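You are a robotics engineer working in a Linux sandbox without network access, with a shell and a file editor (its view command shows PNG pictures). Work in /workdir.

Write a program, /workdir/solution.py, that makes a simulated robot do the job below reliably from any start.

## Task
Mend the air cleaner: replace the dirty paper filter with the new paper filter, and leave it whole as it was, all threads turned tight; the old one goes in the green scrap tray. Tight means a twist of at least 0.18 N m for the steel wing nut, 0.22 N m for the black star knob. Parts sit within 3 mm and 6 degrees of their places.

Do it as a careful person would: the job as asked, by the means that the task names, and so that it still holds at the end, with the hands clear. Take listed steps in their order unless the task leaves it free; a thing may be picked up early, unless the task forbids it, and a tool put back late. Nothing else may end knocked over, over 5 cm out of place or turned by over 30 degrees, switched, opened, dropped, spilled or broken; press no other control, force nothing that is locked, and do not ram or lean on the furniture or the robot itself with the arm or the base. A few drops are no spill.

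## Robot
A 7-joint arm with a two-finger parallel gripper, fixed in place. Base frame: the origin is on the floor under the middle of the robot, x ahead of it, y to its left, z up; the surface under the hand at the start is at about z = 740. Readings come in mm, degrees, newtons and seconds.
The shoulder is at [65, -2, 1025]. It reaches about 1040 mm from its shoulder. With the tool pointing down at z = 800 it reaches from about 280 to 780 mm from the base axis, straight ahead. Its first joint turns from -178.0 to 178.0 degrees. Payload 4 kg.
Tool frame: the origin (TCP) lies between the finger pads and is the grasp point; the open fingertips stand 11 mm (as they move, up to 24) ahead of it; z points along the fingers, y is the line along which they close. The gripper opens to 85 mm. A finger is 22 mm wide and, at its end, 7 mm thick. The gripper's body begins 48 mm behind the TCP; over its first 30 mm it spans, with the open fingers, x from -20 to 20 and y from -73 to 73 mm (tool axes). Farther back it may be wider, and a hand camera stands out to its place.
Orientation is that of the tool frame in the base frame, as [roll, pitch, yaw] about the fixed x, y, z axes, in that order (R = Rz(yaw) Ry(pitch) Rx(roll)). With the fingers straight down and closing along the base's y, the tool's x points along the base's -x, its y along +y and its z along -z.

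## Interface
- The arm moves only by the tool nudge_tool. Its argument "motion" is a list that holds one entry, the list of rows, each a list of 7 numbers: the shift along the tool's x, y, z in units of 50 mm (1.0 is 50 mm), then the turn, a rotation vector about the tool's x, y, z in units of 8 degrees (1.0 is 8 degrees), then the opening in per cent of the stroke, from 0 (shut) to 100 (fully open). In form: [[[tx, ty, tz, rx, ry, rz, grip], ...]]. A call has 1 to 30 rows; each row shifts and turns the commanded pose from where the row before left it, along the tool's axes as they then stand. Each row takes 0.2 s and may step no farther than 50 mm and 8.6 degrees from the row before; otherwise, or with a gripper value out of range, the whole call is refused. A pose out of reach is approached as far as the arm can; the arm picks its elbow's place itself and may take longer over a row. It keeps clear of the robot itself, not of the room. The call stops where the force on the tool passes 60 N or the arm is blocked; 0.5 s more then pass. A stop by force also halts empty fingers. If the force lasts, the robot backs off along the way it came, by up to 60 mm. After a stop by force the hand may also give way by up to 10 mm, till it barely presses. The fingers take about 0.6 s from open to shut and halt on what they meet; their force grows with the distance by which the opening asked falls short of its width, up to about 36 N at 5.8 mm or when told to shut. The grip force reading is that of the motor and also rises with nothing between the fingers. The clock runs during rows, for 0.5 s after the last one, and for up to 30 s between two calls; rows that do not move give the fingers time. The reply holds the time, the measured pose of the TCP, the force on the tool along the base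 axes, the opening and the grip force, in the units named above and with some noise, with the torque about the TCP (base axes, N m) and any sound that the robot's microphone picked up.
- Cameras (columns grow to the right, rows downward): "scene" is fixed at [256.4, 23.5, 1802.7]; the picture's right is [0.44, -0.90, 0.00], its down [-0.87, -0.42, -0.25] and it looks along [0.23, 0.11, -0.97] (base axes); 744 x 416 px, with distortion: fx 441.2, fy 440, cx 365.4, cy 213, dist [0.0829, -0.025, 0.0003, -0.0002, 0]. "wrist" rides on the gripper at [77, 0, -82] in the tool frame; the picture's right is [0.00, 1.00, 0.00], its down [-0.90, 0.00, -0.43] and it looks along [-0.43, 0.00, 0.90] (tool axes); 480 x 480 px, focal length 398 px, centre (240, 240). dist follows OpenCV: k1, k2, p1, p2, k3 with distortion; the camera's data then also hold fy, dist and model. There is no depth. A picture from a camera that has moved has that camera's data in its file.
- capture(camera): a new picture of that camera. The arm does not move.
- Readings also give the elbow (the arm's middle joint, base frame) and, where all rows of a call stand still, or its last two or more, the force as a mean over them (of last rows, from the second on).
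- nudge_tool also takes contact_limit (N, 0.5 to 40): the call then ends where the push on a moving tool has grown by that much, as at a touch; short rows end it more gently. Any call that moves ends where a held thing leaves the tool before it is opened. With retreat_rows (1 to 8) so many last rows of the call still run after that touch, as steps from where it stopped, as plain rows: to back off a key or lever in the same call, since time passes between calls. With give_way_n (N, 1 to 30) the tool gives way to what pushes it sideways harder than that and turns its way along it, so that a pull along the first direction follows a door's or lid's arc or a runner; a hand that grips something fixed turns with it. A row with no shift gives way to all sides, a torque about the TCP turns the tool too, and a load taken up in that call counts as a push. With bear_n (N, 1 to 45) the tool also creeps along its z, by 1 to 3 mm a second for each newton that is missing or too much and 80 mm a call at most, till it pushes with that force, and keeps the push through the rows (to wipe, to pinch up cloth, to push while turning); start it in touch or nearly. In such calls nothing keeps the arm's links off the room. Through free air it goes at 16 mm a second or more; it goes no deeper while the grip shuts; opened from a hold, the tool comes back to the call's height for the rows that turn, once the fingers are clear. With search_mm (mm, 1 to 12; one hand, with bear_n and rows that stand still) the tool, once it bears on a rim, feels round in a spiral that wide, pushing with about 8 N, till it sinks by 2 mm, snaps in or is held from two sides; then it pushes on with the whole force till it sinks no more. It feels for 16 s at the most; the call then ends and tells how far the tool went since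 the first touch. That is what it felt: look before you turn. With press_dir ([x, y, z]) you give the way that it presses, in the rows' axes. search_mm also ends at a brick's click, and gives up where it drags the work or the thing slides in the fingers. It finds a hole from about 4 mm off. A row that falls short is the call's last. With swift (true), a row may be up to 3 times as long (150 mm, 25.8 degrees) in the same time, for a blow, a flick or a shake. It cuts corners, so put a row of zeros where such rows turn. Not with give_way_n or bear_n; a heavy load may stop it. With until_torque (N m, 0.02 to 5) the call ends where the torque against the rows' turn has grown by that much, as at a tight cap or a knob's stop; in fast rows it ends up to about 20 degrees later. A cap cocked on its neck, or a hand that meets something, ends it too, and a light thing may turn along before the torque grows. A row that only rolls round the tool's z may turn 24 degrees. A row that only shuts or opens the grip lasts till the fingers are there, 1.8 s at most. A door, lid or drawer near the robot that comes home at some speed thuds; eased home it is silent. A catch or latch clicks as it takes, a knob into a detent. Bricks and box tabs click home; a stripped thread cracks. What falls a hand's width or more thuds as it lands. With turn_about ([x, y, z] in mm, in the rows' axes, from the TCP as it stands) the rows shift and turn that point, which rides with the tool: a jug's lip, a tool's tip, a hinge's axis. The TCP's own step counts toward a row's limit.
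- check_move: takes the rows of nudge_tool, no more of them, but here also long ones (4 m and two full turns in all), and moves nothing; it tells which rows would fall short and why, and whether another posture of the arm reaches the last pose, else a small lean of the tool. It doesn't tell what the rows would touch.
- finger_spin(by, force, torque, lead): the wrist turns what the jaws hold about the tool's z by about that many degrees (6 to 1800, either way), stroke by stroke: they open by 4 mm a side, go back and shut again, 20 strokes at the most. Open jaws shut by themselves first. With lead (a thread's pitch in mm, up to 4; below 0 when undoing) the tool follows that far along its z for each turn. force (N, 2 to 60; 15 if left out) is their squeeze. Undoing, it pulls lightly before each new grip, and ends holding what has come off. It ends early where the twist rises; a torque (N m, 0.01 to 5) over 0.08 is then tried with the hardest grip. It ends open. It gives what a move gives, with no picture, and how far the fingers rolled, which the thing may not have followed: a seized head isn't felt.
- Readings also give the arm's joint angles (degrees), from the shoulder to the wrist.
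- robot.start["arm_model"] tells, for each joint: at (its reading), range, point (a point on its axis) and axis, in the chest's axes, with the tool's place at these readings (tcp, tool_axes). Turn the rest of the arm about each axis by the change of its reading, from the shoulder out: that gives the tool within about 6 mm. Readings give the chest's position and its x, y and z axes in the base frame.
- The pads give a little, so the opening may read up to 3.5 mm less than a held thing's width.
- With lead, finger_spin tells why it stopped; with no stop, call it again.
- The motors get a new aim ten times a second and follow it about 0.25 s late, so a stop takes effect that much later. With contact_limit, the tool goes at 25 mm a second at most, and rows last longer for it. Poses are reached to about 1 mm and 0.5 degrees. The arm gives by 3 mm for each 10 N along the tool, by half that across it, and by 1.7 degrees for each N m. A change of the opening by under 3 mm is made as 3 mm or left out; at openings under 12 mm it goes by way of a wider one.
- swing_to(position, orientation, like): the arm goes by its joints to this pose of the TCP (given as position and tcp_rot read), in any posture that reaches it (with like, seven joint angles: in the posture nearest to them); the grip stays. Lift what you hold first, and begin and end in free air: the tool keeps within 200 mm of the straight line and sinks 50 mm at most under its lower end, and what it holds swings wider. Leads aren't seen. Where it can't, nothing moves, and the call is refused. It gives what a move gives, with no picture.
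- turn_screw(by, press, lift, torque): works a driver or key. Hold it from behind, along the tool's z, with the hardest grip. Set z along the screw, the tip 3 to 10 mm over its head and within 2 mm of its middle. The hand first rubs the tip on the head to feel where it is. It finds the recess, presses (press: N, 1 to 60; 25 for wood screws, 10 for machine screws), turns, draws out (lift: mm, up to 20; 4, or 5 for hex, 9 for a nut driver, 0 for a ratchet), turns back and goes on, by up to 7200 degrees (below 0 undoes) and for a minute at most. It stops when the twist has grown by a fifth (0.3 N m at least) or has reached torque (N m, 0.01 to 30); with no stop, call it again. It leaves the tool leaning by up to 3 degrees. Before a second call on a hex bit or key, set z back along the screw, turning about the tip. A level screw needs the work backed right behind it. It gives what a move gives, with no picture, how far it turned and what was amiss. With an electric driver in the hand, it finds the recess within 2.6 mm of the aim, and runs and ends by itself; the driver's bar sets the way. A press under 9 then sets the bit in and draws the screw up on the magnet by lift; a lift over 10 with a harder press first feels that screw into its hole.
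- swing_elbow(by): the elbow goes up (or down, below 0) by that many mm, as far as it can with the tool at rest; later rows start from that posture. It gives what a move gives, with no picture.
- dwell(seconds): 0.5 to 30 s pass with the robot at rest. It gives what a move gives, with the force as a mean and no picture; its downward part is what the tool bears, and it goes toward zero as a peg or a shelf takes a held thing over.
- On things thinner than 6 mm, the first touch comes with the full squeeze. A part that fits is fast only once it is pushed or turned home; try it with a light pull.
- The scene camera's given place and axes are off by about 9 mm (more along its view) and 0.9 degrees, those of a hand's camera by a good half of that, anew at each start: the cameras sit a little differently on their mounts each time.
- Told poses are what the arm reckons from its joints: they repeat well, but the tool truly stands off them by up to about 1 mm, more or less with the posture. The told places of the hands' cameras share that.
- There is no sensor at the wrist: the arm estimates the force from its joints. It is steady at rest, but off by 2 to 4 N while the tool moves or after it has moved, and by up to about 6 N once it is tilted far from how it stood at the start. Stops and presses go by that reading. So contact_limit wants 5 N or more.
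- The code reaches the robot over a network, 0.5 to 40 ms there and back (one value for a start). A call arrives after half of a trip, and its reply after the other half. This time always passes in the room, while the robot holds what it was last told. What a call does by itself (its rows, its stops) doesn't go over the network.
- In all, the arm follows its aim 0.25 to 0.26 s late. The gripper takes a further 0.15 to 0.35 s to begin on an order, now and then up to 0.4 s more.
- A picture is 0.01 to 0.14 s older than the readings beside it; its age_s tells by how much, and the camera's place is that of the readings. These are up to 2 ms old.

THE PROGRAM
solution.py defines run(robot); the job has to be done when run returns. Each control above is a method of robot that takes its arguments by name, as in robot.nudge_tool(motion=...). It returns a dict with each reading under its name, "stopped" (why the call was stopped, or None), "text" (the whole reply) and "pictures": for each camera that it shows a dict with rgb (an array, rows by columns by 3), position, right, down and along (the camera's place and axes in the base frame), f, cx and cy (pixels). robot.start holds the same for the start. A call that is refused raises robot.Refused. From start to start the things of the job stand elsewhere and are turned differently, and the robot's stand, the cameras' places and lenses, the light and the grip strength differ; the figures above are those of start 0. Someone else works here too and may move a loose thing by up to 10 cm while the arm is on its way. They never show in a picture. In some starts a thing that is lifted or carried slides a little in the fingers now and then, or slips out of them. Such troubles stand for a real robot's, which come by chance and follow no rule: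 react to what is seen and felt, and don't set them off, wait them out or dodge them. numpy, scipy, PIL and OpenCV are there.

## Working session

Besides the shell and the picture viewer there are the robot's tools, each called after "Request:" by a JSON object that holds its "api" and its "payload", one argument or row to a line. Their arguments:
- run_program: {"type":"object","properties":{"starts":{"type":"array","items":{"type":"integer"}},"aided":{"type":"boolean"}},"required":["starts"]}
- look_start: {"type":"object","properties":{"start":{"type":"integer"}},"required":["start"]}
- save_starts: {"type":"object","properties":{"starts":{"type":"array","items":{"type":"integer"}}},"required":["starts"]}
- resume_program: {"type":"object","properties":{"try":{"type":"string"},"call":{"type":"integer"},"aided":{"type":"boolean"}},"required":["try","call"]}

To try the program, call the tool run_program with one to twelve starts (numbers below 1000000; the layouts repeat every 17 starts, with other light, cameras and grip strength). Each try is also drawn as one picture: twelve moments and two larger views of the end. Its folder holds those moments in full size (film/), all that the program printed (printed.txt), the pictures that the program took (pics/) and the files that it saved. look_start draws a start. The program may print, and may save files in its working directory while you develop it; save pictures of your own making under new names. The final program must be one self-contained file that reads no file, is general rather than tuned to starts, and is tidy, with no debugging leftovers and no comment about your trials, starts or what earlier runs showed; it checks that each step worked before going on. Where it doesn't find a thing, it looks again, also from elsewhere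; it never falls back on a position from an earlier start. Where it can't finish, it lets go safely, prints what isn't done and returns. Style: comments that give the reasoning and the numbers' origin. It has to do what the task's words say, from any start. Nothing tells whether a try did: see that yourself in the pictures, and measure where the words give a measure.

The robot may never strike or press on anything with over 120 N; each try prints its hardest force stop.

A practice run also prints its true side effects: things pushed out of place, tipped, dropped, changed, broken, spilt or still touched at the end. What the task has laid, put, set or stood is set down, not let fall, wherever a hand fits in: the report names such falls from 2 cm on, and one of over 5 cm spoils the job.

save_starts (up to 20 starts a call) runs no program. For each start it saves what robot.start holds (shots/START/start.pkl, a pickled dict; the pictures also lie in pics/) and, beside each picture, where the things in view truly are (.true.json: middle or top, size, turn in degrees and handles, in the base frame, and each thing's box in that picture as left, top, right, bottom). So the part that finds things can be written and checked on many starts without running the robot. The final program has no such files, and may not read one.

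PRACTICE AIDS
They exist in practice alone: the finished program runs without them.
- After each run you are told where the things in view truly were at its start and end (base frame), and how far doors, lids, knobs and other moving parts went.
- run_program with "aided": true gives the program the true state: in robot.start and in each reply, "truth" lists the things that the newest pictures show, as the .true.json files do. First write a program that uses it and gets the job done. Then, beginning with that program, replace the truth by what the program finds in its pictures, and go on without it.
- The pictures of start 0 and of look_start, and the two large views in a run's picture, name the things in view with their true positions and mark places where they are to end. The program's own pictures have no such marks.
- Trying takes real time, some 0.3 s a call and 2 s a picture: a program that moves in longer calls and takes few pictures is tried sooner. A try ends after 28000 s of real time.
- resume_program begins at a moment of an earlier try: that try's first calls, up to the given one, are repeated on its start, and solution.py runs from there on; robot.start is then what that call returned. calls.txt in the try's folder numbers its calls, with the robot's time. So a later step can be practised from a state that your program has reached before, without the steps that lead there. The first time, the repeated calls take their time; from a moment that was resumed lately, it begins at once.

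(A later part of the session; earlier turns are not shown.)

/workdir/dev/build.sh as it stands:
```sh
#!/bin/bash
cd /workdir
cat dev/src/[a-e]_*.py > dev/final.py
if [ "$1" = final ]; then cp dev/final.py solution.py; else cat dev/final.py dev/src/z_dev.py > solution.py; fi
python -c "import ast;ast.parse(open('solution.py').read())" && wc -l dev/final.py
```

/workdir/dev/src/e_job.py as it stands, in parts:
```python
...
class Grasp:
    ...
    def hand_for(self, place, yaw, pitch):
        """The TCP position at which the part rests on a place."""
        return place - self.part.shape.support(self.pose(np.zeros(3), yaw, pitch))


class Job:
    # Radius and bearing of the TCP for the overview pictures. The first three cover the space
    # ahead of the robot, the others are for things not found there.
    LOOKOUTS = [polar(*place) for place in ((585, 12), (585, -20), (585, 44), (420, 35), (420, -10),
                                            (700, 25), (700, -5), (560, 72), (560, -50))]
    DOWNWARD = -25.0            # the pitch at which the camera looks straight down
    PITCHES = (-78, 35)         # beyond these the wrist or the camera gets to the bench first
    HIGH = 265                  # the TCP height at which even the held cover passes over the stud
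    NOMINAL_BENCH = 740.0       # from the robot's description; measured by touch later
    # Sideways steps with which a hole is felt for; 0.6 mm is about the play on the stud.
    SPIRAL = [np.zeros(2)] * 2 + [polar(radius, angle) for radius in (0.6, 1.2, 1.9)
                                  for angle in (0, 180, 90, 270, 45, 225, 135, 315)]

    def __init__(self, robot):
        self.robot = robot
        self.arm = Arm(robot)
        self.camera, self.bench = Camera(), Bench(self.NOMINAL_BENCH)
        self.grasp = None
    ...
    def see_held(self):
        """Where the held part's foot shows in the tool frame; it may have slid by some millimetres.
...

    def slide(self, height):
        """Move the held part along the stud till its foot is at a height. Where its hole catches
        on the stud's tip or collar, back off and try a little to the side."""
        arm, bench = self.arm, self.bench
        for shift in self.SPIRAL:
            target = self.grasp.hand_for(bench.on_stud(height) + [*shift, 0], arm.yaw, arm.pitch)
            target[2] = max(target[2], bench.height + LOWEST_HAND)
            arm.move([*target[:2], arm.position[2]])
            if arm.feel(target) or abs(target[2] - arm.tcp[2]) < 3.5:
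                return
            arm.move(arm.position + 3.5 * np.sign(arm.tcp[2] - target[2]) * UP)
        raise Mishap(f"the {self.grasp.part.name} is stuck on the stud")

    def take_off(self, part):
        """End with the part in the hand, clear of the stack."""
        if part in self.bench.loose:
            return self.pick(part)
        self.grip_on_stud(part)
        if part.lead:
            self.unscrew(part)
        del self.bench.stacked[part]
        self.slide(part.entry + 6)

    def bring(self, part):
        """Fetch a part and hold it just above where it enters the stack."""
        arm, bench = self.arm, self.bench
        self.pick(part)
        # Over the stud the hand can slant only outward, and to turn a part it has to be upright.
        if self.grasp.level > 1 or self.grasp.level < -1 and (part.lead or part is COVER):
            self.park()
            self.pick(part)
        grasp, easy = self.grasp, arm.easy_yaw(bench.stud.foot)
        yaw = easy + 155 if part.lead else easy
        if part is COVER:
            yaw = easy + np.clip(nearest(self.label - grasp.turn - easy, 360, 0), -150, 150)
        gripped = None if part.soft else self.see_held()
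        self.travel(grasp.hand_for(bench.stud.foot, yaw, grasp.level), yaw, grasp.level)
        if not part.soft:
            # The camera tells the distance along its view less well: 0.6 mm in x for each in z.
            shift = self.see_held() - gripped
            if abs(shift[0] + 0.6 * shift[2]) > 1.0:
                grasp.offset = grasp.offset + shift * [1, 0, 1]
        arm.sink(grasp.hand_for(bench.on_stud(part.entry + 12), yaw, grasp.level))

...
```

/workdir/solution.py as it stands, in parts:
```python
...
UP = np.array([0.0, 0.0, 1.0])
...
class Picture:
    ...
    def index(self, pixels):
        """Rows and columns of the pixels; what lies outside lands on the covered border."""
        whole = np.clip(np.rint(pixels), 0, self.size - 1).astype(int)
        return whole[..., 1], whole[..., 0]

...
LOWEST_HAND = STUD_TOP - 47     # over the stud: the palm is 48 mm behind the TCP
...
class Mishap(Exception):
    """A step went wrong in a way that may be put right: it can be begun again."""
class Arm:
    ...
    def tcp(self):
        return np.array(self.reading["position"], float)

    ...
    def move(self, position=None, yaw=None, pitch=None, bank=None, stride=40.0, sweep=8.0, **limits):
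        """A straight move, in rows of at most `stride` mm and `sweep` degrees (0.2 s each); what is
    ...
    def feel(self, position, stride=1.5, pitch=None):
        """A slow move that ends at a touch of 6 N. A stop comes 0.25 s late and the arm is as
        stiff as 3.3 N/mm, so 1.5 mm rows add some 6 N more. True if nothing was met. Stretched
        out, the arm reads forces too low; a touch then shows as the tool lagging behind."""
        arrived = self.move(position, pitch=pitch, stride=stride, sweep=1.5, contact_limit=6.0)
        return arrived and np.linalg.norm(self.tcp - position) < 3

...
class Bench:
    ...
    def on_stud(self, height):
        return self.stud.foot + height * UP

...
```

```bash
cd /workdir; python - <<'E'
p='dev/src/e_job.py'; s=open(p).read()
old=s[s.index('    def slide(self, height):'):s.index('    def take_off(self, part):')]
new='''    def slide(self, height):
        """Move the held part along the stud till its foot is at a height. Where its hole catches
        on the stud's tip or collar, back off and try a little to the side. It also stops short
        if it has slid down in the fingers, which a look then shows."""
        arm, bench, grasp = self.arm, self.bench, self.grasp
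        for attempt, shift in enumerate(self.SPIRAL):
            target = grasp.hand_for(bench.on_stud(height) + [*shift, 0], arm.yaw, arm.pitch)
            target[2] = max(target[2], bench.height + LOWEST_HAND)
            arm.move([*target[:2], arm.position[2]])
            if arm.feel(target) or abs(target[2] - arm.tcp[2]) < 3.5:
                return
            arm.move(arm.position + 3.5 * np.sign(arm.tcp[2] - target[2]) * UP)
            if attempt % 4 == 0 and abs(arm.pitch) < 1 and not grasp.part.soft:
                slid = (self.see_held() - grasp.offset) @ self.ACROSS_VIEW
                grasp.offset[2] += slid if slid > 3 else 0
        raise Mishap(f"the {grasp.part.name} is stuck on the stud")

'''
s=s.replace(old,new)
old='''            # The camera tells the distance along its view less well: 0.6 mm in x for each in z.
            shift = self.see_held() - gripped
            if abs(shift[0] + 0.6 * shift[2]) > 1.0:
'''
new='''            shift = self.see_held() - gripped
            if abs(shift @ self.ACROSS_VIEW) > 1.7:
'''
assert old in s; s=s.replace(old,new)
old='''    # Sideways steps with which a hole is felt for'''
new='''    # The camera looks at a held part along (-0.6, 0, 1) in the tool frame, and tells distance that
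    # way less well. This weighs a seen shift across the view, in millimetres of sliding down; good to 2.
    ACROSS_VIEW = np.array([1 / 0.6, 0, 1])
    # Sideways steps with which a hole is felt for'''
assert old in s; s=s.replace(old,new)
open(p,'w').write(s)
E
cat > dev/x_slide2.py <<'E'

_bring = Job.bring; _once = set()
def _slid_bring(job, part):
    _bring(job, part)
    if part not in _once and not part.soft:
        _once.add(part)
        d = random.Random(int(sum(job.robot.start['position']) * 10) + len(_once)).choice([-6, -6, -4, -8, 6])
        job.grasp.offset[2] += d; print('DROP fake slide', part.name, d)
Job.bring = _slid_bring
E
dev/build.sh; cat dev/x_drop.py dev/x_slide2.py >> solution.py; echo "_P, _SEED = 0.12, 21" >> solution.py; python -c "import ast;ast.parse(open('solution.py').read())"
```

```text
1689 dev/final.py
```

Request:
{"api": "run_program", "payload": {
  "starts": [2,10,13,15,16,8],
  "aided": true
}}

```text
start 2: the program ran to its end; ended at 1391 s after 774 calls; force stops 0; side effects: none; picture: runs/031_start2/film.png
truly, at the start (base frame, mm): new paper filter middle [624.0, 307.0, 768.0], turned -17.0 degrees; red filter cover middle [700.0, 210.0, 842.0], turned -90.0 degrees; black star knob middle [700.0, 210.0, 904.0], turned -90.0 degrees; scrap top [686.0, -22.0, 744.0], turned -101.0 degrees
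truly, at the end (base frame, mm): red filter cover middle [700.0, 210.0, 842.0], turned -91.0 degrees; black star knob middle [700.0, 210.0, 904.0], turned -20.0 degrees; dirty paper filter middle [689.0, -20.0, 772.0], turned -109.0 degrees; green scrap tray middle [687.0, -22.0, 757.0], turned -101.0 degrees
2] Tz 0.09 w 45.6 0.1 j7 -2  n6 
  > locate scrap tray t=1388
    #140 find TRAY [688.0, -20.6, 740.3] yaw 77.7 dtool [-0.41, -0.19, -0.0] dyaw 0.0 S 1.00 T [687.0, -22.0] z740.0 y-101.0 t0
  > locate dirty filter t=1388
    #141 find DIRTY [688.6, -19.9, 744.3] yaw 340.0 dtool [-0.53, 0.34, -0.0] dyaw -0.0 S 0.76 T [689.0, -20.0] z744.0 y-109.0 t0
. [573.3, 121.2, 1139.3] y-166.6 p-25 e [1.1, -0.4, -1.0] 0.1 F [0.2, 0.0, 3.7] Tz 0.25 w 45.6 0.0 j7 -2  n7 
The air cleaner is mended.
                                                                                                                                                                                                                                                                                                                                                                                                                                                                                                                                                                                                                                                                                                                                                                                                                                                                                                                                                                                                                                                                                                                                                                                                                                                                                                                                                                                                                                                                                                                                                                                                                                                              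                                                                                                                                                                                                                                                                                                                                                                                                                  
END 1391.3

start 10: the program ran to its end; ended at 2085 s after 1049 calls; force stops 0; side effects: none; picture: runs/031_start10/film.png
truly, at the start (base frame, mm): new paper filter middle [793.0, 211.0, 768.0], turned 3.0 degrees; red filter cover middle [650.0, 210.0, 842.0], turned -90.0 degrees; black star knob middle [650.0, 210.0, 904.0], turned -90.0 degrees; scrap top [723.0, 41.0, 744.0], turned -96.0 degrees
truly, at the end (base frame, mm): red filter cover middle [650.0, 210.0, 842.0], turned -91.0 degrees; black star knob middle [650.0, 210.0, 904.0], turned 30.0 degrees; dirty paper filter middle [724.0, 42.0, 772.0], turned -105.0 degrees; green scrap tray middle [724.0, 41.0, 757.0], turned -97.0 degrees
.8, 0.2] Tz 0.09 w 45.6 0.1 j7 -1  n5 
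  > locate scrap tray t=2082
    #200 find TRAY [724.4, 42.0, 739.8] yaw 82.7 dtool [0.01, 0.22, -0.0] dyaw -0.0 S 1.00 T [724.0, 41.0] z740.0 y-97.0 t0
  > locate dirty filter t=2082
    #201 find DIRTY [723.5, 42.7, 743.8] yaw 344.1 dtool [0.03, 0.01, -0.0] dyaw -0.0 S 0.87 T [724.0, 42.0] z744.0 y-105.0 t0
. [573.1, 121.5, 1139.9] y-166.7 p-25 e [0.9, -0.1, 0.1] -0.2 F [0.2, 0.7, 2.8] Tz -0.13 w 45.6 0.1 j7 -3  n7 
The air cleaner is mended.
                                                                                                                                                                                                                                                                                                                                                                                                                                                                                                                                                                                                                                                                                                                                                                                                                                                                                                                                                                                                                                                                                                                                                                                                                                                                                                                                                                                                                                                                                                                                                                                                                                                                                                                                                                                                                                                                                                                                                                                                                               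                                                 
END 2084.5

start 13: the program ran to its end; ended at 1723 s after 920 calls; force stops 0; side effects: none; picture: runs/031_start13/film.png
truly, at the start (base frame, mm): new paper filter middle [475.0, 248.0, 768.0], turned 72.0 degrees; red filter cover middle [550.0, 110.0, 842.0], turned -90.0 degrees; black star knob middle [550.0, 110.0, 904.0], turned -90.0 degrees; scrap top [555.0, -81.0, 744.0], turned -80.0 degrees
truly, at the end (base frame, mm): red filter cover middle [550.0, 110.0, 842.0], turned -90.0 degrees; black star knob middle [550.0, 110.0, 904.0], turned -91.0 degrees; dirty paper filter middle [557.0, -79.0, 772.0], turned 22.0 degrees; green scrap tray middle [555.0, -81.0, 757.0], turned -80.0 degrees
.1] Tz -0.08 w 46.0 0.1 j7 -1  n5 
  > locate scrap tray t=1720
    #173 find TRAY [555.5, -79.7, 739.7] yaw 99.4 dtool [1.75, 0.01, -0.0] dyaw -0.1 S 1.00 T [555.0, -81.0] z740.0 y-80.0 t0
  > locate dirty filter t=1720
    #174 find DIRTY [557.2, -77.2, 743.7] yaw 113.3 dtool [0.21, -0.34, 0.0] dyaw -0.0 S 0.85 T [557.0, -79.0] z744.0 y22.0 t0
. [571.9, 121.8, 1139.5] y-166.6 p-25 e [-0.4, 0.2, -0.2] 0.1 F [-0.7, 1.1, -2.5] Tz -0.07 w 46.0 0.1 j7 -3  n7 
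The air cleaner is mended.
                                                                                                                                                                                                                                                                                                                                                                                                                                                                                                                                                                                                                                                                                                                                                                                                                                                                                                                                                                                                                                                                                                                                                                                                                                                                                                                                                                                                                                                                                                                                                                                                                                                                                                                                                                                                                                                                                                                                                                                                                                                                                
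END 1722.7

start 15: the program ran to its end; ended at 1428 s after 800 calls; force stops 0; side effects: none; picture: runs/031_start15/film.png
truly, at the start (base frame, mm): new paper filter middle [448.0, 150.0, 768.0], turned 39.0 degrees; red filter cover middle [600.0, 110.0, 842.0], turned -90.0 degrees; black star knob middle [600.0, 110.0, 904.0], turned -90.0 degrees; scrap top [567.0, -201.0, 744.0], turned -100.0 degrees
truly, at the end (base frame, mm): red filter cover middle [600.0, 110.0, 842.0], turned -91.0 degrees; black star knob middle [600.0, 110.0, 904.0], turned 34.0 degrees; dirty paper filter middle [570.0, -199.0, 772.0], turned -124.0 degrees; scrap top [567.0, -201.0, 744.0], turned -100.0 degrees; air cleaner leaflet middle [872.0, 86.0, 873.0], turned -107.0 degrees
z -0.01 w 45.5 0.0 j7 1  n8 
  > locate scrap tray t=1425
    #147 find TRAY [569.0, -200.2, 739.7] yaw 78.1 dtool [0.11, 0.66, -0.0] dyaw -0.0 S 1.00 T [567.0, -201.0] z740.0 y-100.0 t0
  > locate dirty filter t=1425
    #148 find DIRTY [570.3, -198.7, 743.7] yaw 327.1 dtool [-0.05, 0.3, -0.0] dyaw -0.0 S 0.79 T [570.0, -199.0] z744.0 y-124.0 t0
. [571.9, 122.0, 1139.7] y-166.6 p-25 e [-0.3, 0.4, 0.0] 0.0 F [-0.6, -1.2, -0.7] Tz 0.2 w 45.5 0.0 j7 -2  n10 
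The air cleaner is mended.
                                                                                                                                                                                                                                                                                                                                                                                                                                                                                                                                                                                                                                                                                                                                                                                                                                                                                                                                                                                                                                                                                                                                                                                                                                                                                                                                                                                                                                                                                                                                                                                                                                                                                                                                                                                                                                                                                                                                                                                                                                                                                
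END 1427.6

start 16: the program ran to its end; ended at 2817 s after 1062 calls; force stops 0; side effects: none; picture: runs/031_start16/film.png
truly, at the start (base frame, mm): new paper filter middle [535.0, 309.0, 768.0], turned 57.0 degrees; red filter cover middle [650.0, 110.0, 842.0], turned -90.0 degrees; black star knob middle [650.0, 110.0, 904.0], turned -90.0 degrees; scrap top [687.0, -207.0, 744.0], turned -110.0 degrees
truly, at the end (base frame, mm): new paper filter middle [535.0, 309.0, 768.0], turned 57.0 degrees; yellow foam sleeve middle [650.0, 110.0, 820.0], turned -89.0 degrees; grey filter retainer middle [650.0, 110.0, 853.0], turned -93.0 degrees; red filter cover middle [480.0, 11.0, 792.0], turned -99.0 degrees; steel wing nut middle [642.0, 55.0, 750.0], turned 99.0 degrees; black star knob middle [510.0, 160.0, 750.0], turned -100.0 degrees; scrap top [687.0, -207.0, 744.0], turned -110.0 degrees; air cleaner leaflet middle [942.0, 76.0, 873.0], turned -95.0 degrees; green scrap tray middle [687.0, -207.0, 757.0], turned -110.0 degrees; brown relay middle [747.0, -410.0, 765.0], turned -90.0 degrees; blue fuse middle [681.0, -407.0, 762.0], turned -90.0 degrees; yellow fuse middle [619.0, -407.0, 762.0], turned -90.0 degrees; green fuse middle [681.0, -449.0, 762.0], turned -90.0 degrees; grey relay middle [747.0, -470.0, 765.0], turned -90.0 degrees
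.7, -0.0, 0.6] 0.2 F [0.4, 0.2, -0.3] Tz 0.18 w 48.0 0.1 j7 -5  n30 co=6.0 
  . [809.5, -102.1, 1005.1] y-187.6 p-30 e [-0.6, -0.0, 0.6] 0.2 F [0.5, 0.2, -0.3] Tz 0.2 w 85.0 0.1 j7 -5  n1 
Stopped: it went wrong too often. Not done: take off the wing nut; take off the retainer; take off the foam sleeve; scrap the dirty filter; fit the new filter; fit the foam sleeve; fit the retainer; fit the wing nut; fit the cover; fit the star knob; see that the dirty filter is still in the tray.
                                                                                                                                                                                                                                                                                                                                                                                                                                                                                                                                                                                                                                                                                                                                                                                                                                                                                                                                                                                                                                                                                                                                                                                                                                                                                                                                                                                                                                                                                                                                                                                                                                                                                                                                                                                                                                                                                                                                                                                        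                                                                                        
END 2817.1

start 8: the program ran to its end; ended at 1296 s after 773 calls; force stops 0; side effects: none; picture: runs/031_start8/film.png
truly, at the start (base frame, mm): new paper filter middle [419.0, 166.0, 768.0], turned 119.0 degrees; red filter cover middle [550.0, 110.0, 842.0], turned -90.0 degrees; black star knob middle [550.0, 110.0, 904.0], turned -90.0 degrees; scrap top [476.0, -75.0, 744.0], turned -57.0 degrees
truly, at the end (base frame, mm): red filter cover middle [550.0, 111.0, 842.0], turned -90.0 degrees; black star knob middle [550.0, 110.0, 904.0], turned -101.0 degrees; dirty paper filter middle [482.0, -66.0, 772.0], turned -112.0 degrees; air cleaner leaflet middle [854.0, 84.0, 873.0], turned -71.0 degrees; green scrap tray middle [476.0, -75.0, 757.0], turned -57.0 degrees
 Tz 0.01 w 45.6 0.1 j7 -2  n5 
  > locate scrap tray t=1294
    #129 find TRAY [476.9, -74.3, 739.5] yaw 121.8 dtool [1.16, 0.95, -0.0] dyaw -0.0 S 1.00 T [476.0, -75.0] z740.0 y-57.0 t0
  > locate dirty filter t=1294
    #130 find DIRTY [481.4, -66.1, 743.5] yaw 338.4 dtool [-0.09, 0.32, -0.0] dyaw -0.0 S 0.77 T [482.0, -66.0] z744.0 y-112.0 t0
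. [571.7, 122.0, 1139.5] y-166.7 p-25 e [-0.6, 0.4, 0.0] 0.1 F [-2.7, -0.2, -0.3] Tz -0.05 w 45.6 0.1 j7 -4  n8 
The air cleaner is mended.
                                                                                                                                                                                                                                                                                                                                                                                                                                                                                                                                                                                                                                                                                                                                                                                                                                                                                                                                                                                                                                                                                                                                                                                                                                                                                                                                                                                                                                                                                                                                                                                                                                                                                                                                                                                                                                                                                                                                                                                                                                                                                
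END 1296.4
```

```bash
cd /workdir; for s in runs/031_start*; do echo "== $s"; grep -n "DROP\|went wrong\|Stopped\|mended" $s/printed.txt | cut -c1-130 | head -16; done
```

```text
== runs/031_start10
224:DROP cover [467.5, 134.4, 993.4] [([577.0, 21.0, 776.0], 735.0, 90)]
226:To take off the cover went wrong: it slipped from the fingers.
596:DROP fake slide new filter -6
688:DROP fake slide retainer -4
724:To fit the wing nut went wrong: it slipped from the fingers.
749:DROP wing nut [504.7, 188.5, 936.2] [([579.0, 280.0, 748.0], 740.0, 0)]
751:To fit the wing nut went wrong: it slipped from the fingers.
792:To fit the wing nut went wrong: it slipped from the fingers.
885:DROP wing nut [649.0, 210.8, 960.2] [([552.0, 353.0, 747.0], 733.0, 97)]
887:To fit the wing nut went wrong: it slipped from the fingers.
923:To fit the wing nut went wrong: the wing nut could not be gripped where it lies.
996:DROP fake slide wing nut -6
1172:DROP fake slide cover -6
1242:DROP fake slide star knob -4
1365:The air cleaner is mended.
== runs/031_start13
533:To scrap the dirty filter went wrong: it slipped from the fingers.
609:To fit the new filter went wrong: it slipped from the fingers.
643:DROP new filter [477.8, 246.9, 989.3] [([479.0, 248.0, 768.0], 740.0, 0)]
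645:To fit the new filter went wrong: it slipped from the fingers.
683:DROP fake slide new filter -4
751:DROP fake slide retainer -8
792:DROP fake slide wing nut 6
965:To fit the cover went wrong: it slipped from the fingers.
992:To fit the cover went wrong: a swing was refused: it found no way there; nothing moved.
997:DROP cover [258.0, 182.1, 1051.5] [([510.0, 204.0, 776.0], 728.0, 90)]
1068:DROP fake slide cover -6
1140:DROP fake slide star knob -8
1260:The air cleaner is mended.
== runs/031_start15
227:DROP cover [507.3, 273.9, 994.1] [([514.0, 263.0, 792.0], 740.0, 0)]
229:To take off the cover went wrong: it slipped from the fingers.
433:DROP wing nut [533.4, 39.3, 960.2] [([632.0, 33.0, 748.0], 740.0, 0)]
435:To take off the wing nut went wrong: it slipped from the fingers.
508:DROP retainer [439.8, 29.7, 960.1] [([432.0, 12.0, 746.0], 740.0, 0)]
510:To take off the retainer went wrong: it slipped from the fingers.
623:DROP fake slide new filter -6
691:DROP fake slide retainer -4
745:DROP fake slide wing nut 6
914:DROP fake slide cover -8
986:DROP fake slide star knob 6
1124:The air cleaner is mended.
== runs/031_start16
428:To take off the wing nut went wrong: it slipped from the fingers.
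475:To take off the wing nut went wrong: something was in the hand's way.
535:To take off the wing nut went wrong: something was in the hand's way.
598:To take off the wing nut went wrong: something was in the hand's way.
655:To take off the wing nut went wrong: something was in the hand's way.
715:To take off the wing nut went wrong: something was in the hand's way.
777:To take off the wing nut went wrong: something was in the hand's way.
839:To take off the wing nut went wrong: something was in the hand's way.
897:To take off the wing nut went wrong: something was in the hand's way.
963:To take off the wing nut went wrong: something was in the hand's way.
1031:To take off the wing nut went wrong: something was in the hand's way.
1060:To take off the wing nut went wrong: the wing nut could not be gripped where it lies.
1067:Stopped: it went wrong too often. Not done: take off the wing nut; take off the retainer; take off the foam sleeve; scrap the
== runs/031_start2
222:To take off the cover went wrong: it slipped from the fingers.
605:DROP fake slide new filter -4
680:DROP fake slide retainer -8
721:DROP fake slide wing nut 6
888:DROP fake slide cover -6
959:DROP fake slide star knob -8
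1097:The air cleaner is mended.
== runs/031_start8
593:DROP fake slide new filter -8
665:DROP fake slide retainer 6
702:DROP fake slide wing nut -4
887:DROP fake slide cover -6
946:DROP fake slide star knob -8
1084:The air cleaner is mended.
```

```bash
cd /workdir; sed -n 420,540p runs/031_start16/printed.txt | cut -c1-200; sed -n 1030,1066p runs/031_start16/printed.txt | cut -c1-200
```

```text
      . [649.7, 110.2, 934.3] y-115.4 p0 e [0.4, 0.8, -0.6] 0.0 F [2.0, -0.4, -0.7] Tz -0.02 w 36.7 36.3 j7 53 H[-0.1, 0.3, 18.3] t0 y-26.0 n28 co=6.0 
  > park t=456
    . [649.2, 110.0, 960.1] y-115.4 p0 e [-0.1, 0.6, 0.0] 0.0 F [0.2, 0.7, 0.0] Tz 0.17 w 36.7 36.8 j7 53 H[0.3, 0.7, 19.1] t0 y-26.0 n2 
    . [590.4, -35.7, 960.1] y-184.0 p0 e [0.3, 0.9, 0.0] 0.2 F [1.0, 0.3, -0.1] Tz 0.2 w 36.7 36.5 j7 7 H[0.6, 0.3, 19.1] t0 y-95.0 n9 
    #42 still_free True
    > set_down [640.0, -40.0, 739.5] -184.0 -0.0 t=460
      . [639.5, -40.1, 959.3] y-184.0 p0 e [0.1, -0.1, -0.8] 0.3 F [0.2, 0.9, -1.2] Tz 0.13 w 36.7 37.0 j7 6 H[0.5, -0.1, 18.3] t0 y-95.0 n2 
      . [639.5, -39.7, 908.9] y-184.2 p0 e [0.0, 0.0, 0.0] 0.0 F [0.7, 0.4, -0.2] Tz 0.39 w 25.7 0.0 j7 7 H[-3.4, -94.7, 155.9] t150 y98.0 n30 co=6.0 STOP in row 11: the held thing left the tool; the 
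To take off the wing nut went wrong: it slipped from the fingers.
> recover wing nut t=464
  > unload t=464
    . [639.4, -39.7, 908.9] y-184.2 p0 e [-0.1, 0.0, 0.0] 0.0 F [0.5, 0.5, 0.0] Tz 0.39 w 0.0 29.4 j7 7 H[-4.3, -94.6, 158.9] t145 y99.0 n1 
    . [639.5, -39.8, 909.0] y-184.2 p0 e [0.0, -0.1, 0.1] 0.0 F [0.5, 0.4, 0.0] Tz 0.39 w 84.6 0.1 j7 7 H[-4.4, -94.7, 159.0] t145 y99.0 n1 
    . [639.3, -39.9, 1004.2] y-184.2 p0 e [-0.2, -0.2, -0.3] 0.0 F [1.4, 0.1, -0.4] Tz 0.17 w 84.6 0.0 j7 5  n24 co=6.0 
    . [639.3, -39.8, 1004.2] y-184.2 p0 e [-0.2, -0.1, -0.3] 0.0 F [1.5, 0.1, -0.4] Tz 0.17 w 84.6 0.0 j7 5  n1 
  > hunt wing nut  t=472
    swung [-3.5, 39.6, 1.2, 56.7, -0.7, 83.6, 0.3] 473.5 [0.4, -0.1, 0.4] None
    . [576.4, -35.8, 1138.4] y-184.0 p-25 e [0.8, -0.1, -1.1] -0.2 F [0.3, 0.2, 0.5] Tz 0.13 w 84.6 0.0 j7 0  n4 
    #43 strays []
    . [571.9, 120.8, 1139.6] y-166.7 p-25 e [-0.3, -0.9, 0.1] 0.0 F [1.2, -0.6, -0.2] Tz 0.19 w 84.6 0.1 j7 -1  n4 
    #44 strays []
    . [550.0, -200.2, 1139.9] y-202.2 p-25 e [0.3, -0.1, 0.4] 0.2 F [1.2, 0.3, -0.3] Tz 0.13 w 84.6 0.0 j7 3  n9 
    #45 strays []
    . [421.1, 406.8, 1139.0] y-131.6 p-25 e [0.3, 0.4, -0.5] -0.0 F [1.3, -1.0, -0.1] Tz 0.02 w 84.6 0.0 j7 -7  n16 
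    #46 strays []
    . [344.8, 240.7, 1139.8] y-139.7 p-25 e [0.8, -0.2, 0.3] -0.0 F [0.5, -0.6, 0.0] Tz 0.14 w 84.6 0.0 j7 7  n5 
    #47 strays []
    . [414.2, -74.0, 1139.5] y-191.7 p-25 e [0.6, -1.1, 0.0] -0.1 F [-0.1, -1.9, -0.4] Tz 0.28 w 84.6 0.1 j7 -1  n9 
    #48 strays [[640.0, -390.0]]
    . [517.0, -450.7, 960.0] y-153.9 p-32 e [0.4, -0.4, -0.1] 0.3 F [-1.0, -1.2, 0.9] Tz 0.07 w 84.6 0.1 j7 100  n11 
    . [506.8, -356.5, 960.0] y-193.9 p-32 e [0.1, 0.4, -0.1] -0.2 F [1.8, 0.7, -0.9] Tz 0.25 w 84.6 0.0 j7 71  n5 
    . [559.3, -279.0, 960.7] y-233.9 p-32 e [0.2, -0.1, 0.6] 0.1 F [0.6, -0.4, -0.4] Tz 0.39 w 84.6 0.1 j7 10  n5 
    swung [-18.8, 24.6, 1.8, 101.5, 33.3, 31.1, -59.0] 501.9 [0.2, -0.1, -0.2] None
    . [649.8, -252.4, 960.2] y-273.9 p-32 e [0.4, 0.5, 0.1] -0.1 F [1.1, 0.4, 0.5] Tz 0.44 w 84.6 0.1 j7 -90  n5 
    #49 triangulate NUT at [640.0, -390.0, 739.5] -> [615.9, -405.4, 748.3] mid [615.8, -412.5, 752.0] lean 62 way -90 S 0.47 20s 
    . [639.8, -39.0, 960.3] y-183.9 p0 e [0.3, 0.7, 0.2] 0.0 F [0.9, 0.6, 1.2] Tz 0.3 w 84.6 0.0 j7 -10  n12 
    . [640.0, -40.0, 959.9] y-48.9 p0 e [0.5, -0.3, -0.2] 0.1 F [1.4, -0.3, 0.4] Tz 0.24 w 84.6 0.1 j7 112  n17 
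    . [639.8, -39.8, 959.8] y-138.9 p0 e [0.3, -0.1, -0.3] -0.2 F [0.6, -0.4, -0.2] Tz 0.12 w 84.6 0.1 j7 31  n12 
    . [639.8, -38.7, 960.2] y-228.9 p0 e [0.3, 1.0, 0.1] 0.1 F [0.3, 0.6, -0.2] Tz 0.13 w 84.6 0.1 j7 -50  n12 
    . [640.0, -39.5, 959.8] y-318.9 p0 e [0.5, 0.2, -0.3] 0.0 F [1.0, -1.5, 0.1] Tz 0.21 w 84.6 0.0 j7 -131  n12 
    #53 triangulate NUT at [639.5, -39.7, 739.5] -> [627.3, -56.1, 754.7] mid [624.5, -55.5, 747.1] lean 160 way 168 S 0.42 21s T [642.0, 55.0] z736.0 y99.0 t145
    . [616.1, 51.2, 960.2] y-174.8 p0 e [0.5, 0.1, 0.1] -0.1 F [1.0, -0.6, 0.5] Tz 0.2 w 84.6 0.1 j7 -12  n19 
    . [616.5, 51.1, 959.7] y-39.8 p0 e [0.9, 0.0, -0.4] -0.0 F [1.3, 0.9, 0.7] Tz 0.2 w 84.6 0.1 j7 109  n17 
    . [615.7, 51.5, 959.8] y-129.8 p0 e [0.1, 0.4, -0.3] -0.1 F [0.3, 0.1, 0.1] Tz 0.01 w 84.6 0.1 j7 28  n12 
    . [615.6, 51.0, 960.0] y-219.8 p0 e [0.0, -0.1, -0.1] -0.0 F [0.8, -0.4, 0.4] Tz 0.15 w 84.6 0.0 j7 -52  n12 
    . [615.6, 51.0, 959.9] y-309.8 p0 e [0.0, -0.1, -0.2] 0.1 F [0.1, 0.0, -0.1] Tz 0.12 w 84.6 0.1 j7 -133  n12 
    #57 triangulate NUT at [615.6, 51.0, 739.5] -> [646.6, 54.0, 757.4] mid [642.2, 54.4, 750.6] lean 147 way 175 S 0.85 21s T [642.0, 55.0] z736.0 y99.0 t145
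  > right wing nut  t=576
    . [615.7, 51.0, 959.9] y-309.8 p0 e [0.1, -0.1, -0.2] 0.2 F [0.1, -0.1, 0.0] Tz 0.11 w 84.6 0.1 j7 -133  n1 
    . [641.0, 54.3, 1004.5] y-185.1 p-20 e [-0.1, -0.2, -0.0] 0.0 F [1.2, -0.4, 0.5] Tz 0.06 w 84.6 0.0 j7 -27  n16 
    . [640.8, 54.1, 906.3] y-185.1 p-20 e [-0.3, -0.4, -0.0] -0.1 F [0.5, -1.3, 0.2] Tz 0.19 w 84.6 0.1 j7 -32  n30 co=6.0 STOP in row 22: the force on the tool changed by as much as was ask
    . [639.7, 52.6, 884.6] y-185.1 p-20 e [-1.4, -1.9, -0.0] -0.3 F [-0.1, -2.7, -0.9] Tz 0.09 w 84.2 0.0 j7 -33  n20 co=6.0 STOP in row 6: the force on the tool changed by as much as was aske
    . [640.1, 52.5, 881.0] y-185.1 p-20 e [-1.0, -2.0, 0.0] -0.3 F [0.3, -3.5, -0.4] Tz 0.15 w 84.2 0.1 j7 -34  n16 co=6.0 STOP in row 3: the force on the tool changed by as much as was aske
    . [641.1, 53.4, 869.1] y-185.1 p-20 e [-0.0, -1.1, -0.0] -0.1 F [0.2, -0.8, 0.3] Tz 0.18 w 85.0 0.1 j7 -34  n15 co=6.0 STOP in row 5: the force on the tool changed by as much as was aske
    . [641.5, 54.4, 866.9] y-185.1 p-20 e [0.4, -0.1, 0.0] -0.0 F [-0.9, -2.2, 0.5] Tz 0.26 w 85.0 0.0 j7 -34  n13 co=6.0 STOP in row 3: the force on the tool changed by as much as was aske
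To take off the wing nut went wrong: something was in the hand's way.
> recover wing nut t=611
  > unload t=611
    . [640.7, 54.0, 866.6] y-185.1 p-20 e [-0.4, -0.5, -0.3] -0.1 F [0.5, -2.1, 1.8] Tz 0.27 w 85.0 0.0 j7 -34  n1 
    . [640.6, 54.0, 866.5] y-185.1 p-20 e [-0.5, -0.5, -0.4] -0.1 F [0.5, -2.1, 2.0] Tz 0.27 w 85.0 0.3 j7 -34  n1 
    . [640.8, 54.8, 983.6] y-185.1 p-20 e [-0.3, 0.3, -1.2] -0.1 F [0.6, -0.4, -0.4] Tz 0.13 w 84.6 0.0 j7 -26  n30 co=6.0 
    . [640.5, 54.7, 1003.7] y-185.1 p-20 e [-0.7, 0.2, -0.8] -0.1 F [0.5, 0.3, -0.3] Tz 0.04 w 84.6 0.1 j7 -25  n5 co=6.0 
    . [640.5, 54.6, 1003.6] y-185.1 p-20 e [-0.7, 0.1, -0.9] -0.1 F [0.4, 0.4, -0.3] Tz 0.04 w 84.6 0.0 j7 -25  n1 
  > hunt wing nut  t=621
    . [576.3, 48.7, 1139.2] y-174.6 p-25 e [-1.1, -0.3, -0.3] -0.0 F [2.1, -0.8, -1.3] Tz 0.19 w 84.6 0.0 j7 -6  n4 
    #61 strays [[895.0, -150.0], [860.0, -140.0]]
    . [763.0, -239.8, 959.0] y-129.9 p-32 e [-0.0, 0.1, -1.1] -0.0 F [-0.3, 1.7, 0.5] Tz -0.19 w 84.6 0.1 j7 74  n10 
    swung [-31.7, 67.5, -1.5, 15.9, -30.1, 91.1, 79.1] 629.0 [0.3, -0.1, 0.3] None
    . [724.3, -164.0, 960.1] y-169.9 p-32 e [-0.4, 0.0, -0.0] -0.1 F [0.6, 0.0, -0.2] Tz 0.28 w 84.6 0.1 j7 54  n5 
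    . [741.1, -72.7, 960.4] y-209.9 p-32 e [0.2, -1.3, 0.3] 0.1 F [0.7, -0.6, -1.0] Tz 0.28 w 84.6 0.1 j7 -2  n5 
    swung [1.7, 37.3, 1.2, 78.4, 24.8, 38.7, -46.8] 636.8 [-0.3, -0.3, 0.3] None
    . [802.2, -13.3, 959.5] y-249.9 p-32 e [-0.5, -0.2, -0.7] 0.0 F [1.9, 0.7, 0.0] Tz 0.31 w 84.6 0.0 j7 -77  n5 
    #62 triangulate NUT at [860.0, -140.0, 739.5] -> [833.2, -104.7, 745.4] mid [825.4, -103.6, 743.7] lean 102 way 172 S 0.61 21s T [642.0, 55.0] z736.0 y99.0 t145
    . [767.9, -233.1, 960.0] y-130.2 p-32 e [-0.5, -0.7, -0.1] -0.0 F [-0.9, -0.9, -0.3] Tz 0.09 w 84.6 0.1 j7 72  n15 
    swung [-30.9, 67.4, -1.1, 15.9, -30.5, 90.7, 78.2] 666.5 [-0.2, 0.2, 0.1] None
    . [759.6, -174.0, 960.0] y-170.2 p-32 e [-0.1, -0.6, -0.1] -0.1 F [0.7, -0.6, -0.3] Tz 0.21 w 84.6 0.1 j7 49  n5 
    . [776.6, -81.9, 960.6] y-210.2 p-32 e [0.3, -1.0, 0.5] -0.2 F [1.5, -0.3, 0.6] Tz 0.11 w 84.6 0.0 j7 -5  n5 
    swung [0.5, 42.1, 0.8, 69.4, 22.7, 42.5, -43.5] 674.1 [-0.4, -0.1, -0.3] None
    . [804.4, -28.4, 959.8] y-250.2 p-32 e [-0.6, 0.3, -0.3] -0.1 F [0.3, -1.0, -0.9] Tz 0.4 w 84.6 0.0 j7 -77  n5 
    #66 triangulate NUT at [895.0, -150.0, 739.5] -> [858.4, -118.4, 749.2] mid [859.0, -126.4, 749.4] lean 89 way -86 S 0.36 21s T [642.0, 55.0] z736.0 y99.0 t145
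    . [571.6, 122.1, 1139.2] y-166.7 p-25 e [-0.6, 0.5, -0.3] 0.0 F [0.0, -0.6, -0.1] Tz 0.16 w 84.6 0.0 j7 -3  n11 
    #70 strays []
    . [549.1, -200.5, 1139.1] y-202.2 p-25 e [-0.6, -0.4, -0.4] -0.1 F [1.5, 0.2, -1.1] Tz 0.23 w 84.6 0.0 j7 1  n9 
    #71 strays []
    . [421.2, 405.7, 1139.7] y-131.6 p-25 e [0.4, -0.6, 0.3] -0.4 F [1.2, -0.2, -0.3] Tz 0.03 w 84.6 0.1 j7 -10  n16 
    #72 strays []
    . [344.8, 241.0, 1140.1] y-139.7 p-25 e [0.7, 0.1, 0.5] 0.3 F [0.7, 0.6, 0.1] Tz 0.08 w 84.6 0.0 j7 9  n5 
    #73 strays []
    . [414.1, -73.0, 1138.8] y-191.7 p-25 e [0.4, -0.1, -0.7] 0.1 F [1.5, 0.1, -1.1] Tz 0.26 w 84.6 0.0 j7 1  n9 
    #74 strays [[639.0, -405.0]]
    . [515.2, -463.6, 960.0] y-155.0 p-32 e [0.6, -0.5, -0.1] 0.4 F [0.9, -1.1, -0.3] Tz 0.11 w 84.6 0.1 j7 100  n12 
    . [506.3, -369.5, 961.0] y-195.0 p-32 e [-0.1, -0.0, 0.9] -0.3 F [-0.3, 0.1, 0.1] Tz 0.26 w 84.6 0.1 j7 72  n5 
    . [560.8, -292.4, 960.9] y-235.0 p-32 e [0.5, 0.1, 0.8] -0.3 F [0.7, 0.8, 0.2] Tz 0.16 w 84.6 0.0 j7 11  n5 
    swung [-20.3, 25.3, 1.4, 100.3, 33.7, 31.3, -59.3] 721.8 [0.0, 0.3, -0.1] None
    . [650.7, -268.6, 961.0] y-275.0 p-32 e [-0.3, -0.5, 0.9] 0.2 F [1.5, -0.3, -2.1] Tz 0.18 w 84.6 0.1 j7 -89  n5 
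    #75 triangulate NUT at [639.1, -405.0, 739.5] -> [626.0, -397.8, 748.5] mid [626.1, -405.8, 747.8] lean 95 way -89 S 0.52 20s 
    . [641.3, 54.2, 960.3] y-174.7 p0 e [-0.2, -0.2, 0.2] 0.3 F [1.6, -1.2, -0.7] Tz 0.27 w 84.6 0.0 j7 -10  n14 
    . [641.4, 53.9, 960.4] y-39.7 p0 e [-0.1, -0.5, 0.3] 0.1 F [1.4, -1.0, -0.2] Tz 0.1 w 84.6 0.1 j7 112  n17 
    . [641.6, 54.5, 960.6] y-129.7 p0 e [0.1, 0.1, 0.5] -0.0 F [1.0, 0.1, 0.3] Tz 0.21 w 84.6 0.0 j7 30  n12 
    . [641.1, 54.0, 961.1] y-219.7 p0 e [-0.4, -0.4, 1.0] -0.2 F [2.2, 1.3, -0.7] Tz 0.14 w 84.6 0.0 j7 -51  n12 
    . [640.8, 54.6, 960.8] y-309.7 p0 e [-0.7, 0.2, 0.7] -0.1 F [1.7, -0.5, -0.6] Tz 0.13 w 84.6 0.1 j7 -132  n12 
    #79 triangulate NUT at [641.5, 54.4, 739.5] -> [646.5, 54.6, 758.0] mid [646.3, 51.6, 750.5] lean 158 way -94 S 0.61 21s T [642.0, 55.0] z736.0 y99.0 t145
    . [615.1, 50.9, 959.5] y-174.8 p0 e [-0.5, -0.1, -0.6] 0.3 F [1.3, -0.1, 0.3] Tz 0.17 w 84.6 0.2 j7 -12  n17 
    . [615.6, 51.2, 959.6] y-39.8 p0 e [0.0, 0.2, -0.5] 0.1 F [0.1, 0.4, -0.6] Tz 0.21 w 84.6 0.0 j7 109  n17 
    . [616.2, 50.7, 959.8] y-129.8 p0 e [0.6, -0.3, -0.3] -0.3 F [0.2, -0.1, 0.3] Tz 0.15 w 84.6 0.1 j7 28  n12 
    . [616.1, 51.0, 960.3] y-219.8 p0 e [0.5, 0.0, 0.2] -0.2 F [0.7, -0.4, 0.6] Tz 0.12 w 84.6 0.0 j7 -52  n12 
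    . [615.2, 50.7, 959.5] y-309.8 p0 e [-0.4, -0.3, -0.6] -0.2 F [0.5, 0.3, -0.6] Tz 0.09 w 84.6 0.1 j7 -132  n12 
    #83 triangulate NUT at [615.6, 51.0, 739.5] -> [646.7, 54.2, 757.4] mid [642.3, 54.5, 750.7] lean 147 way 176 S 0.82 21s T [642.0, 55.0] z736.0 y99.0 t145
  > right wing nut  t=797
    . [616.2, 50.9, 959.7] y-309.8 p0 e [0.6, -0.1, -0.4] -0.1 F [0.9, 0.2, -1.0] Tz 0.09 w 84.6 0.0 j7 -132  n1 
    . [641.6, 54.3, 1004.3] y-184.0 p-20 e [0.4, -0.2, -0.2] -0.1 F [1.1, -1.6, 0.0] Tz 0.21 w 84.6 0.1 j7 -26  n16 
    . [641.2, 54.5, 906.5] y-184.0 p-20 e [-0.0, -0.0, -0.0] -0.2 F [1.4, -1.6, 1.3] Tz 0.1 w 84.6 0.3 j7 -31  n30 co=6.0 STOP in row 22: the force on the tool changed by as much as was ask
    . [641.6, 56.1, 906.5] y-184.0 p-20 e [0.4, 1.6, -0.0] 0.3 F [1.3, 1.0, 0.6] Tz 0.05 w 85.0 1.1 j7 -30  n20 co=6.0 STOP in row 3: the force on the tool changed by as much as was aske
    . [641.0, 54.6, 906.1] y-184.0 p-20 e [-0.2, 0.1, 0.0] 0.3 F [0.1, -0.8, 2.7] Tz 0.2 w 84.6 0.2 j7 -30  n20 co=6.0 STOP in row 2: the force on the tool changed by as much as was aske
    . [640.9, 54.0, 905.6] y-184.0 p-20 e [-0.3, -0.5, -0.0] 0.2 F [-0.6, -1.4, 0.8] Tz 0.13 w 84.6 0.1 j7 -30  n20 co=6.0 STOP in row 3: the force on the tool changed by as much as was aske
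To take off the wing nut went wrong: something was in the hand's way.
> recover wing nut t=830
  > unload t=830
    . [640.9, 54.4, 905.8] y-184.0 p-20 e [-0.3, -0.1, 0.2] 0.3 F [-0.6, -1.5, 0.2] Tz 0.13 w 84.6 0.0 j7 -30  n1 
    . [640.9, 54.5, 905.8] y-184.0 p-20 e [-0.3, -0.0, 0.2] 0.3 F [-0.6, -1.5, 0.2] Tz 0.13 w 84.6 0.0 j7 -30  n1 
    . [641.4, 54.5, 1004.6] y-184.0 p-20 e [0.2, -0.0, 0.1] 0.1 F [1.2, 0.0, 0.4] Tz 0.04 w 84.6 0.1 j7 -24  n25 co=6.0 
    . [640.5, 52.9, 872.5] y-185.4 p-20 e [-0.8, -1.6, 0.0] 0.0 F [0.6, -4.1, -0.6] Tz 0.08 w 84.2 0.1 j7 -36  n14 co=6.0 STOP in row 3: the force on the tool changed by as much as was aske
To take off the wing nut went wrong: something was in the hand's way.
> recover wing nut t=2732
  > unload t=2732
    . [640.5, 52.7, 872.6] y-185.4 p-20 e [-0.8, -1.8, 0.1] 0.0 F [0.5, -4.3, -0.8] Tz 0.09 w 84.2 0.1 j7 -36  n1 
    . [640.5, 52.7, 872.6] y-185.4 p-20 e [-0.8, -1.8, 0.1] 0.0 F [0.5, -4.3, -0.8] Tz 0.09 w 84.2 0.1 j7 -36  n1 
    . [640.5, 54.3, 989.9] y-185.4 p-20 e [-0.7, -0.2, 1.0] 0.2 F [-0.3, -0.1, -1.3] Tz 0.11 w 84.6 0.2 j7 -28  n30 co=6.0 
    . [640.6, 54.4, 1005.7] y-185.4 p-20 e [-0.7, -0.1, 1.2] 0.1 F [1.3, -0.3, -1.5] Tz 0.23 w 84.6 0.1 j7 -27  n4 co=6.0 
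    . [640.6, 54.3, 1005.3] y-185.4 p-20 e [-0.7, -0.2, 0.8] 0.1 F [1.3, -0.4, -1.4] Tz 0.23 w 84.6 0.0 j7 -27  n1 
  > hunt wing nut  t=2742
    . [575.7, 47.8, 1139.8] y-174.7 p-25 e [-0.8, 0.2, 0.3] 0.2 F [-0.6, -0.3, -1.6] Tz 0.23 w 84.6 0.1 j7 -7  n4 
    #307 strays [[860.0, -140.0]]
    . [763.0, -239.5, 960.1] y-129.9 p-32 e [0.1, 0.4, -0.0] 0.2 F [0.0, -0.6, 0.0] Tz 0.15 w 84.6 0.0 j7 74  n10 
    swung [-31.9, 67.9, -2.8, 14.9, -28.9, 91.7, 78.8] 2749.4 [-0.2, 0.0, 0.4] None
    . [724.2, -163.9, 960.8] y-169.9 p-32 e [-0.5, 0.1, 0.7] -0.1 F [1.0, 0.8, -0.5] Tz 0.04 w 84.6 0.0 j7 53  n5 
    . [741.2, -71.1, 961.1] y-209.9 p-32 e [0.2, 0.3, 1.0] 0.0 F [0.6, -0.4, -0.4] Tz 0.25 w 84.6 0.0 j7 -2  n5 
    swung [1.5, 37.4, 0.9, 78.1, 24.6, 39.0, -46.4] 2757.5 [-0.2, -0.5, 0.3] None
    . [802.5, -13.2, 960.7] y-249.9 p-32 e [-0.2, -0.1, 0.6] 0.1 F [1.3, 0.6, -0.2] Tz 0.26 w 84.6 0.0 j7 -77  n5 
    #308 triangulate NUT at [860.0, -140.0, 739.5] -> [832.9, -105.1, 746.9] mid [825.1, -104.0, 745.3] lean 102 way 172 S 0.66 20s T [642.0, 55.0] z736.0 y99.0 t145
  > right wing nut  t=2759
    . [802.5, -12.9, 959.9] y-249.9 p-32 e [-0.2, 0.2, -0.2] 0.2 F [1.4, -0.1, -0.7] Tz 0.28 w 47.6 0.1 j7 -77  n1 
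    . [810.2, -102.2, 1004.4] y-187.6 p-30 e [0.2, -0.2, -0.1] -0.1 F [0.3, -0.3, -0.3] Tz 0.29 w 47.6 0.1 j7 -7  n8 
    . [809.8, -102.4, 855.7] y-187.6 p-30 e [-0.3, -0.4, -0.1] -0.2 F [0.1, 0.6, 0.7] Tz 0.35 w 47.6 0.0 j7 -10  n30 co=6.0 
    . [809.9, -102.5, 801.5] y-187.6 p-30 e [-0.1, -0.4, 0.3] -0.2 F [0.0, 0.1, 0.5] Tz 0.49 w 47.6 0.1 j7 -10  n11 co=6.0 
    . [811.1, -102.0, 779.4] y-187.6 p-30 e [1.1, 0.1, 0.0] -0.2 F [1.4, 0.2, -0.1] Tz 0.25 w 47.6 0.2 j7 -11  n15 co=6.0 STOP in row 13: the force on the tool changed by as much as was ask
    . [810.0, -102.3, 773.2] y-187.6 p-30 e [-0.0, -0.2, -0.0] -0.0 F [0.7, -0.5, 0.2] Tz 0.29 w 47.6 0.0 j7 -11  n6 co=6.0 STOP in row 6: the force on the tool changed by as much as was aske
    . [810.2, -102.5, 769.4] y-187.6 p-30 e [0.1, -0.4, 4.3] 0.2 F [-1.9, 0.3, 3.6] Tz 0.36 w 48.0 0.8 j7 -10  n4 co=6.0 
    . [810.1, -102.5, 769.1] y-187.6 p-30 e [0.0, -0.4, 4.0] 0.1 F [-1.8, 0.2, 3.4] Tz 0.36 w 48.0 1.1 j7 -10  n1 co=6.0 
    . [809.7, -102.3, 765.9] y-187.6 p-30 e [-0.4, -0.2, 0.8] 0.1 F [1.0, -1.0, 2.6] Tz 0.31 w 0.0 29.5 j7 -11  n1 
    . [809.8, -101.9, 765.1] y-187.6 p-30 e [-0.3, 0.2, -0.0] 0.2 F [0.3, 1.6, -0.4] Tz 0.19 w 48.0 0.1 j7 -11  n1 
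To take off the wing nut went wrong: the wing nut could not be gripped where it lies.
> unload t=2801
  . [809.9, -101.9, 765.4] y-187.6 p-30 e [-0.2, 0.2, 0.3] 0.2 F [0.3, 1.6, -0.4] Tz 0.19 w 48.0 0.1 j7 -11  n1 
  . [809.8, -101.9, 765.3] y-187.6 p-30 e [-0.3, 0.2, 0.2] 0.2 F [0.3, 1.5, -0.5] Tz 0.2 w 48.0 0.0 j7 -11  n1 
  . [809.6, -102.3, 884.9] y-187.6 p-30 e [-0.5, -0.2, 0.1] 0.3 F [0.5, 0.5, -0.1] Tz 0.22 w 48.0 0.1 j7 -8  n30 co=6.0 
  . [809.4, -102.1, 1005.1] y-187.6 p-30 e [-0.7, -0.0, 0.6] 0.2 F [0.4, 0.2, -0.3] Tz 0.18 w 48.0 0.1 j7 -5  n30 co=6.0 
  . [809.5, -102.1, 1005.1] y-187.6 p-30 e [-0.6, -0.0, 0.6] 0.2 F [0.5, 0.2, -0.3] Tz 0.2 w 85.0 0.1 j7 -5  n1 
```

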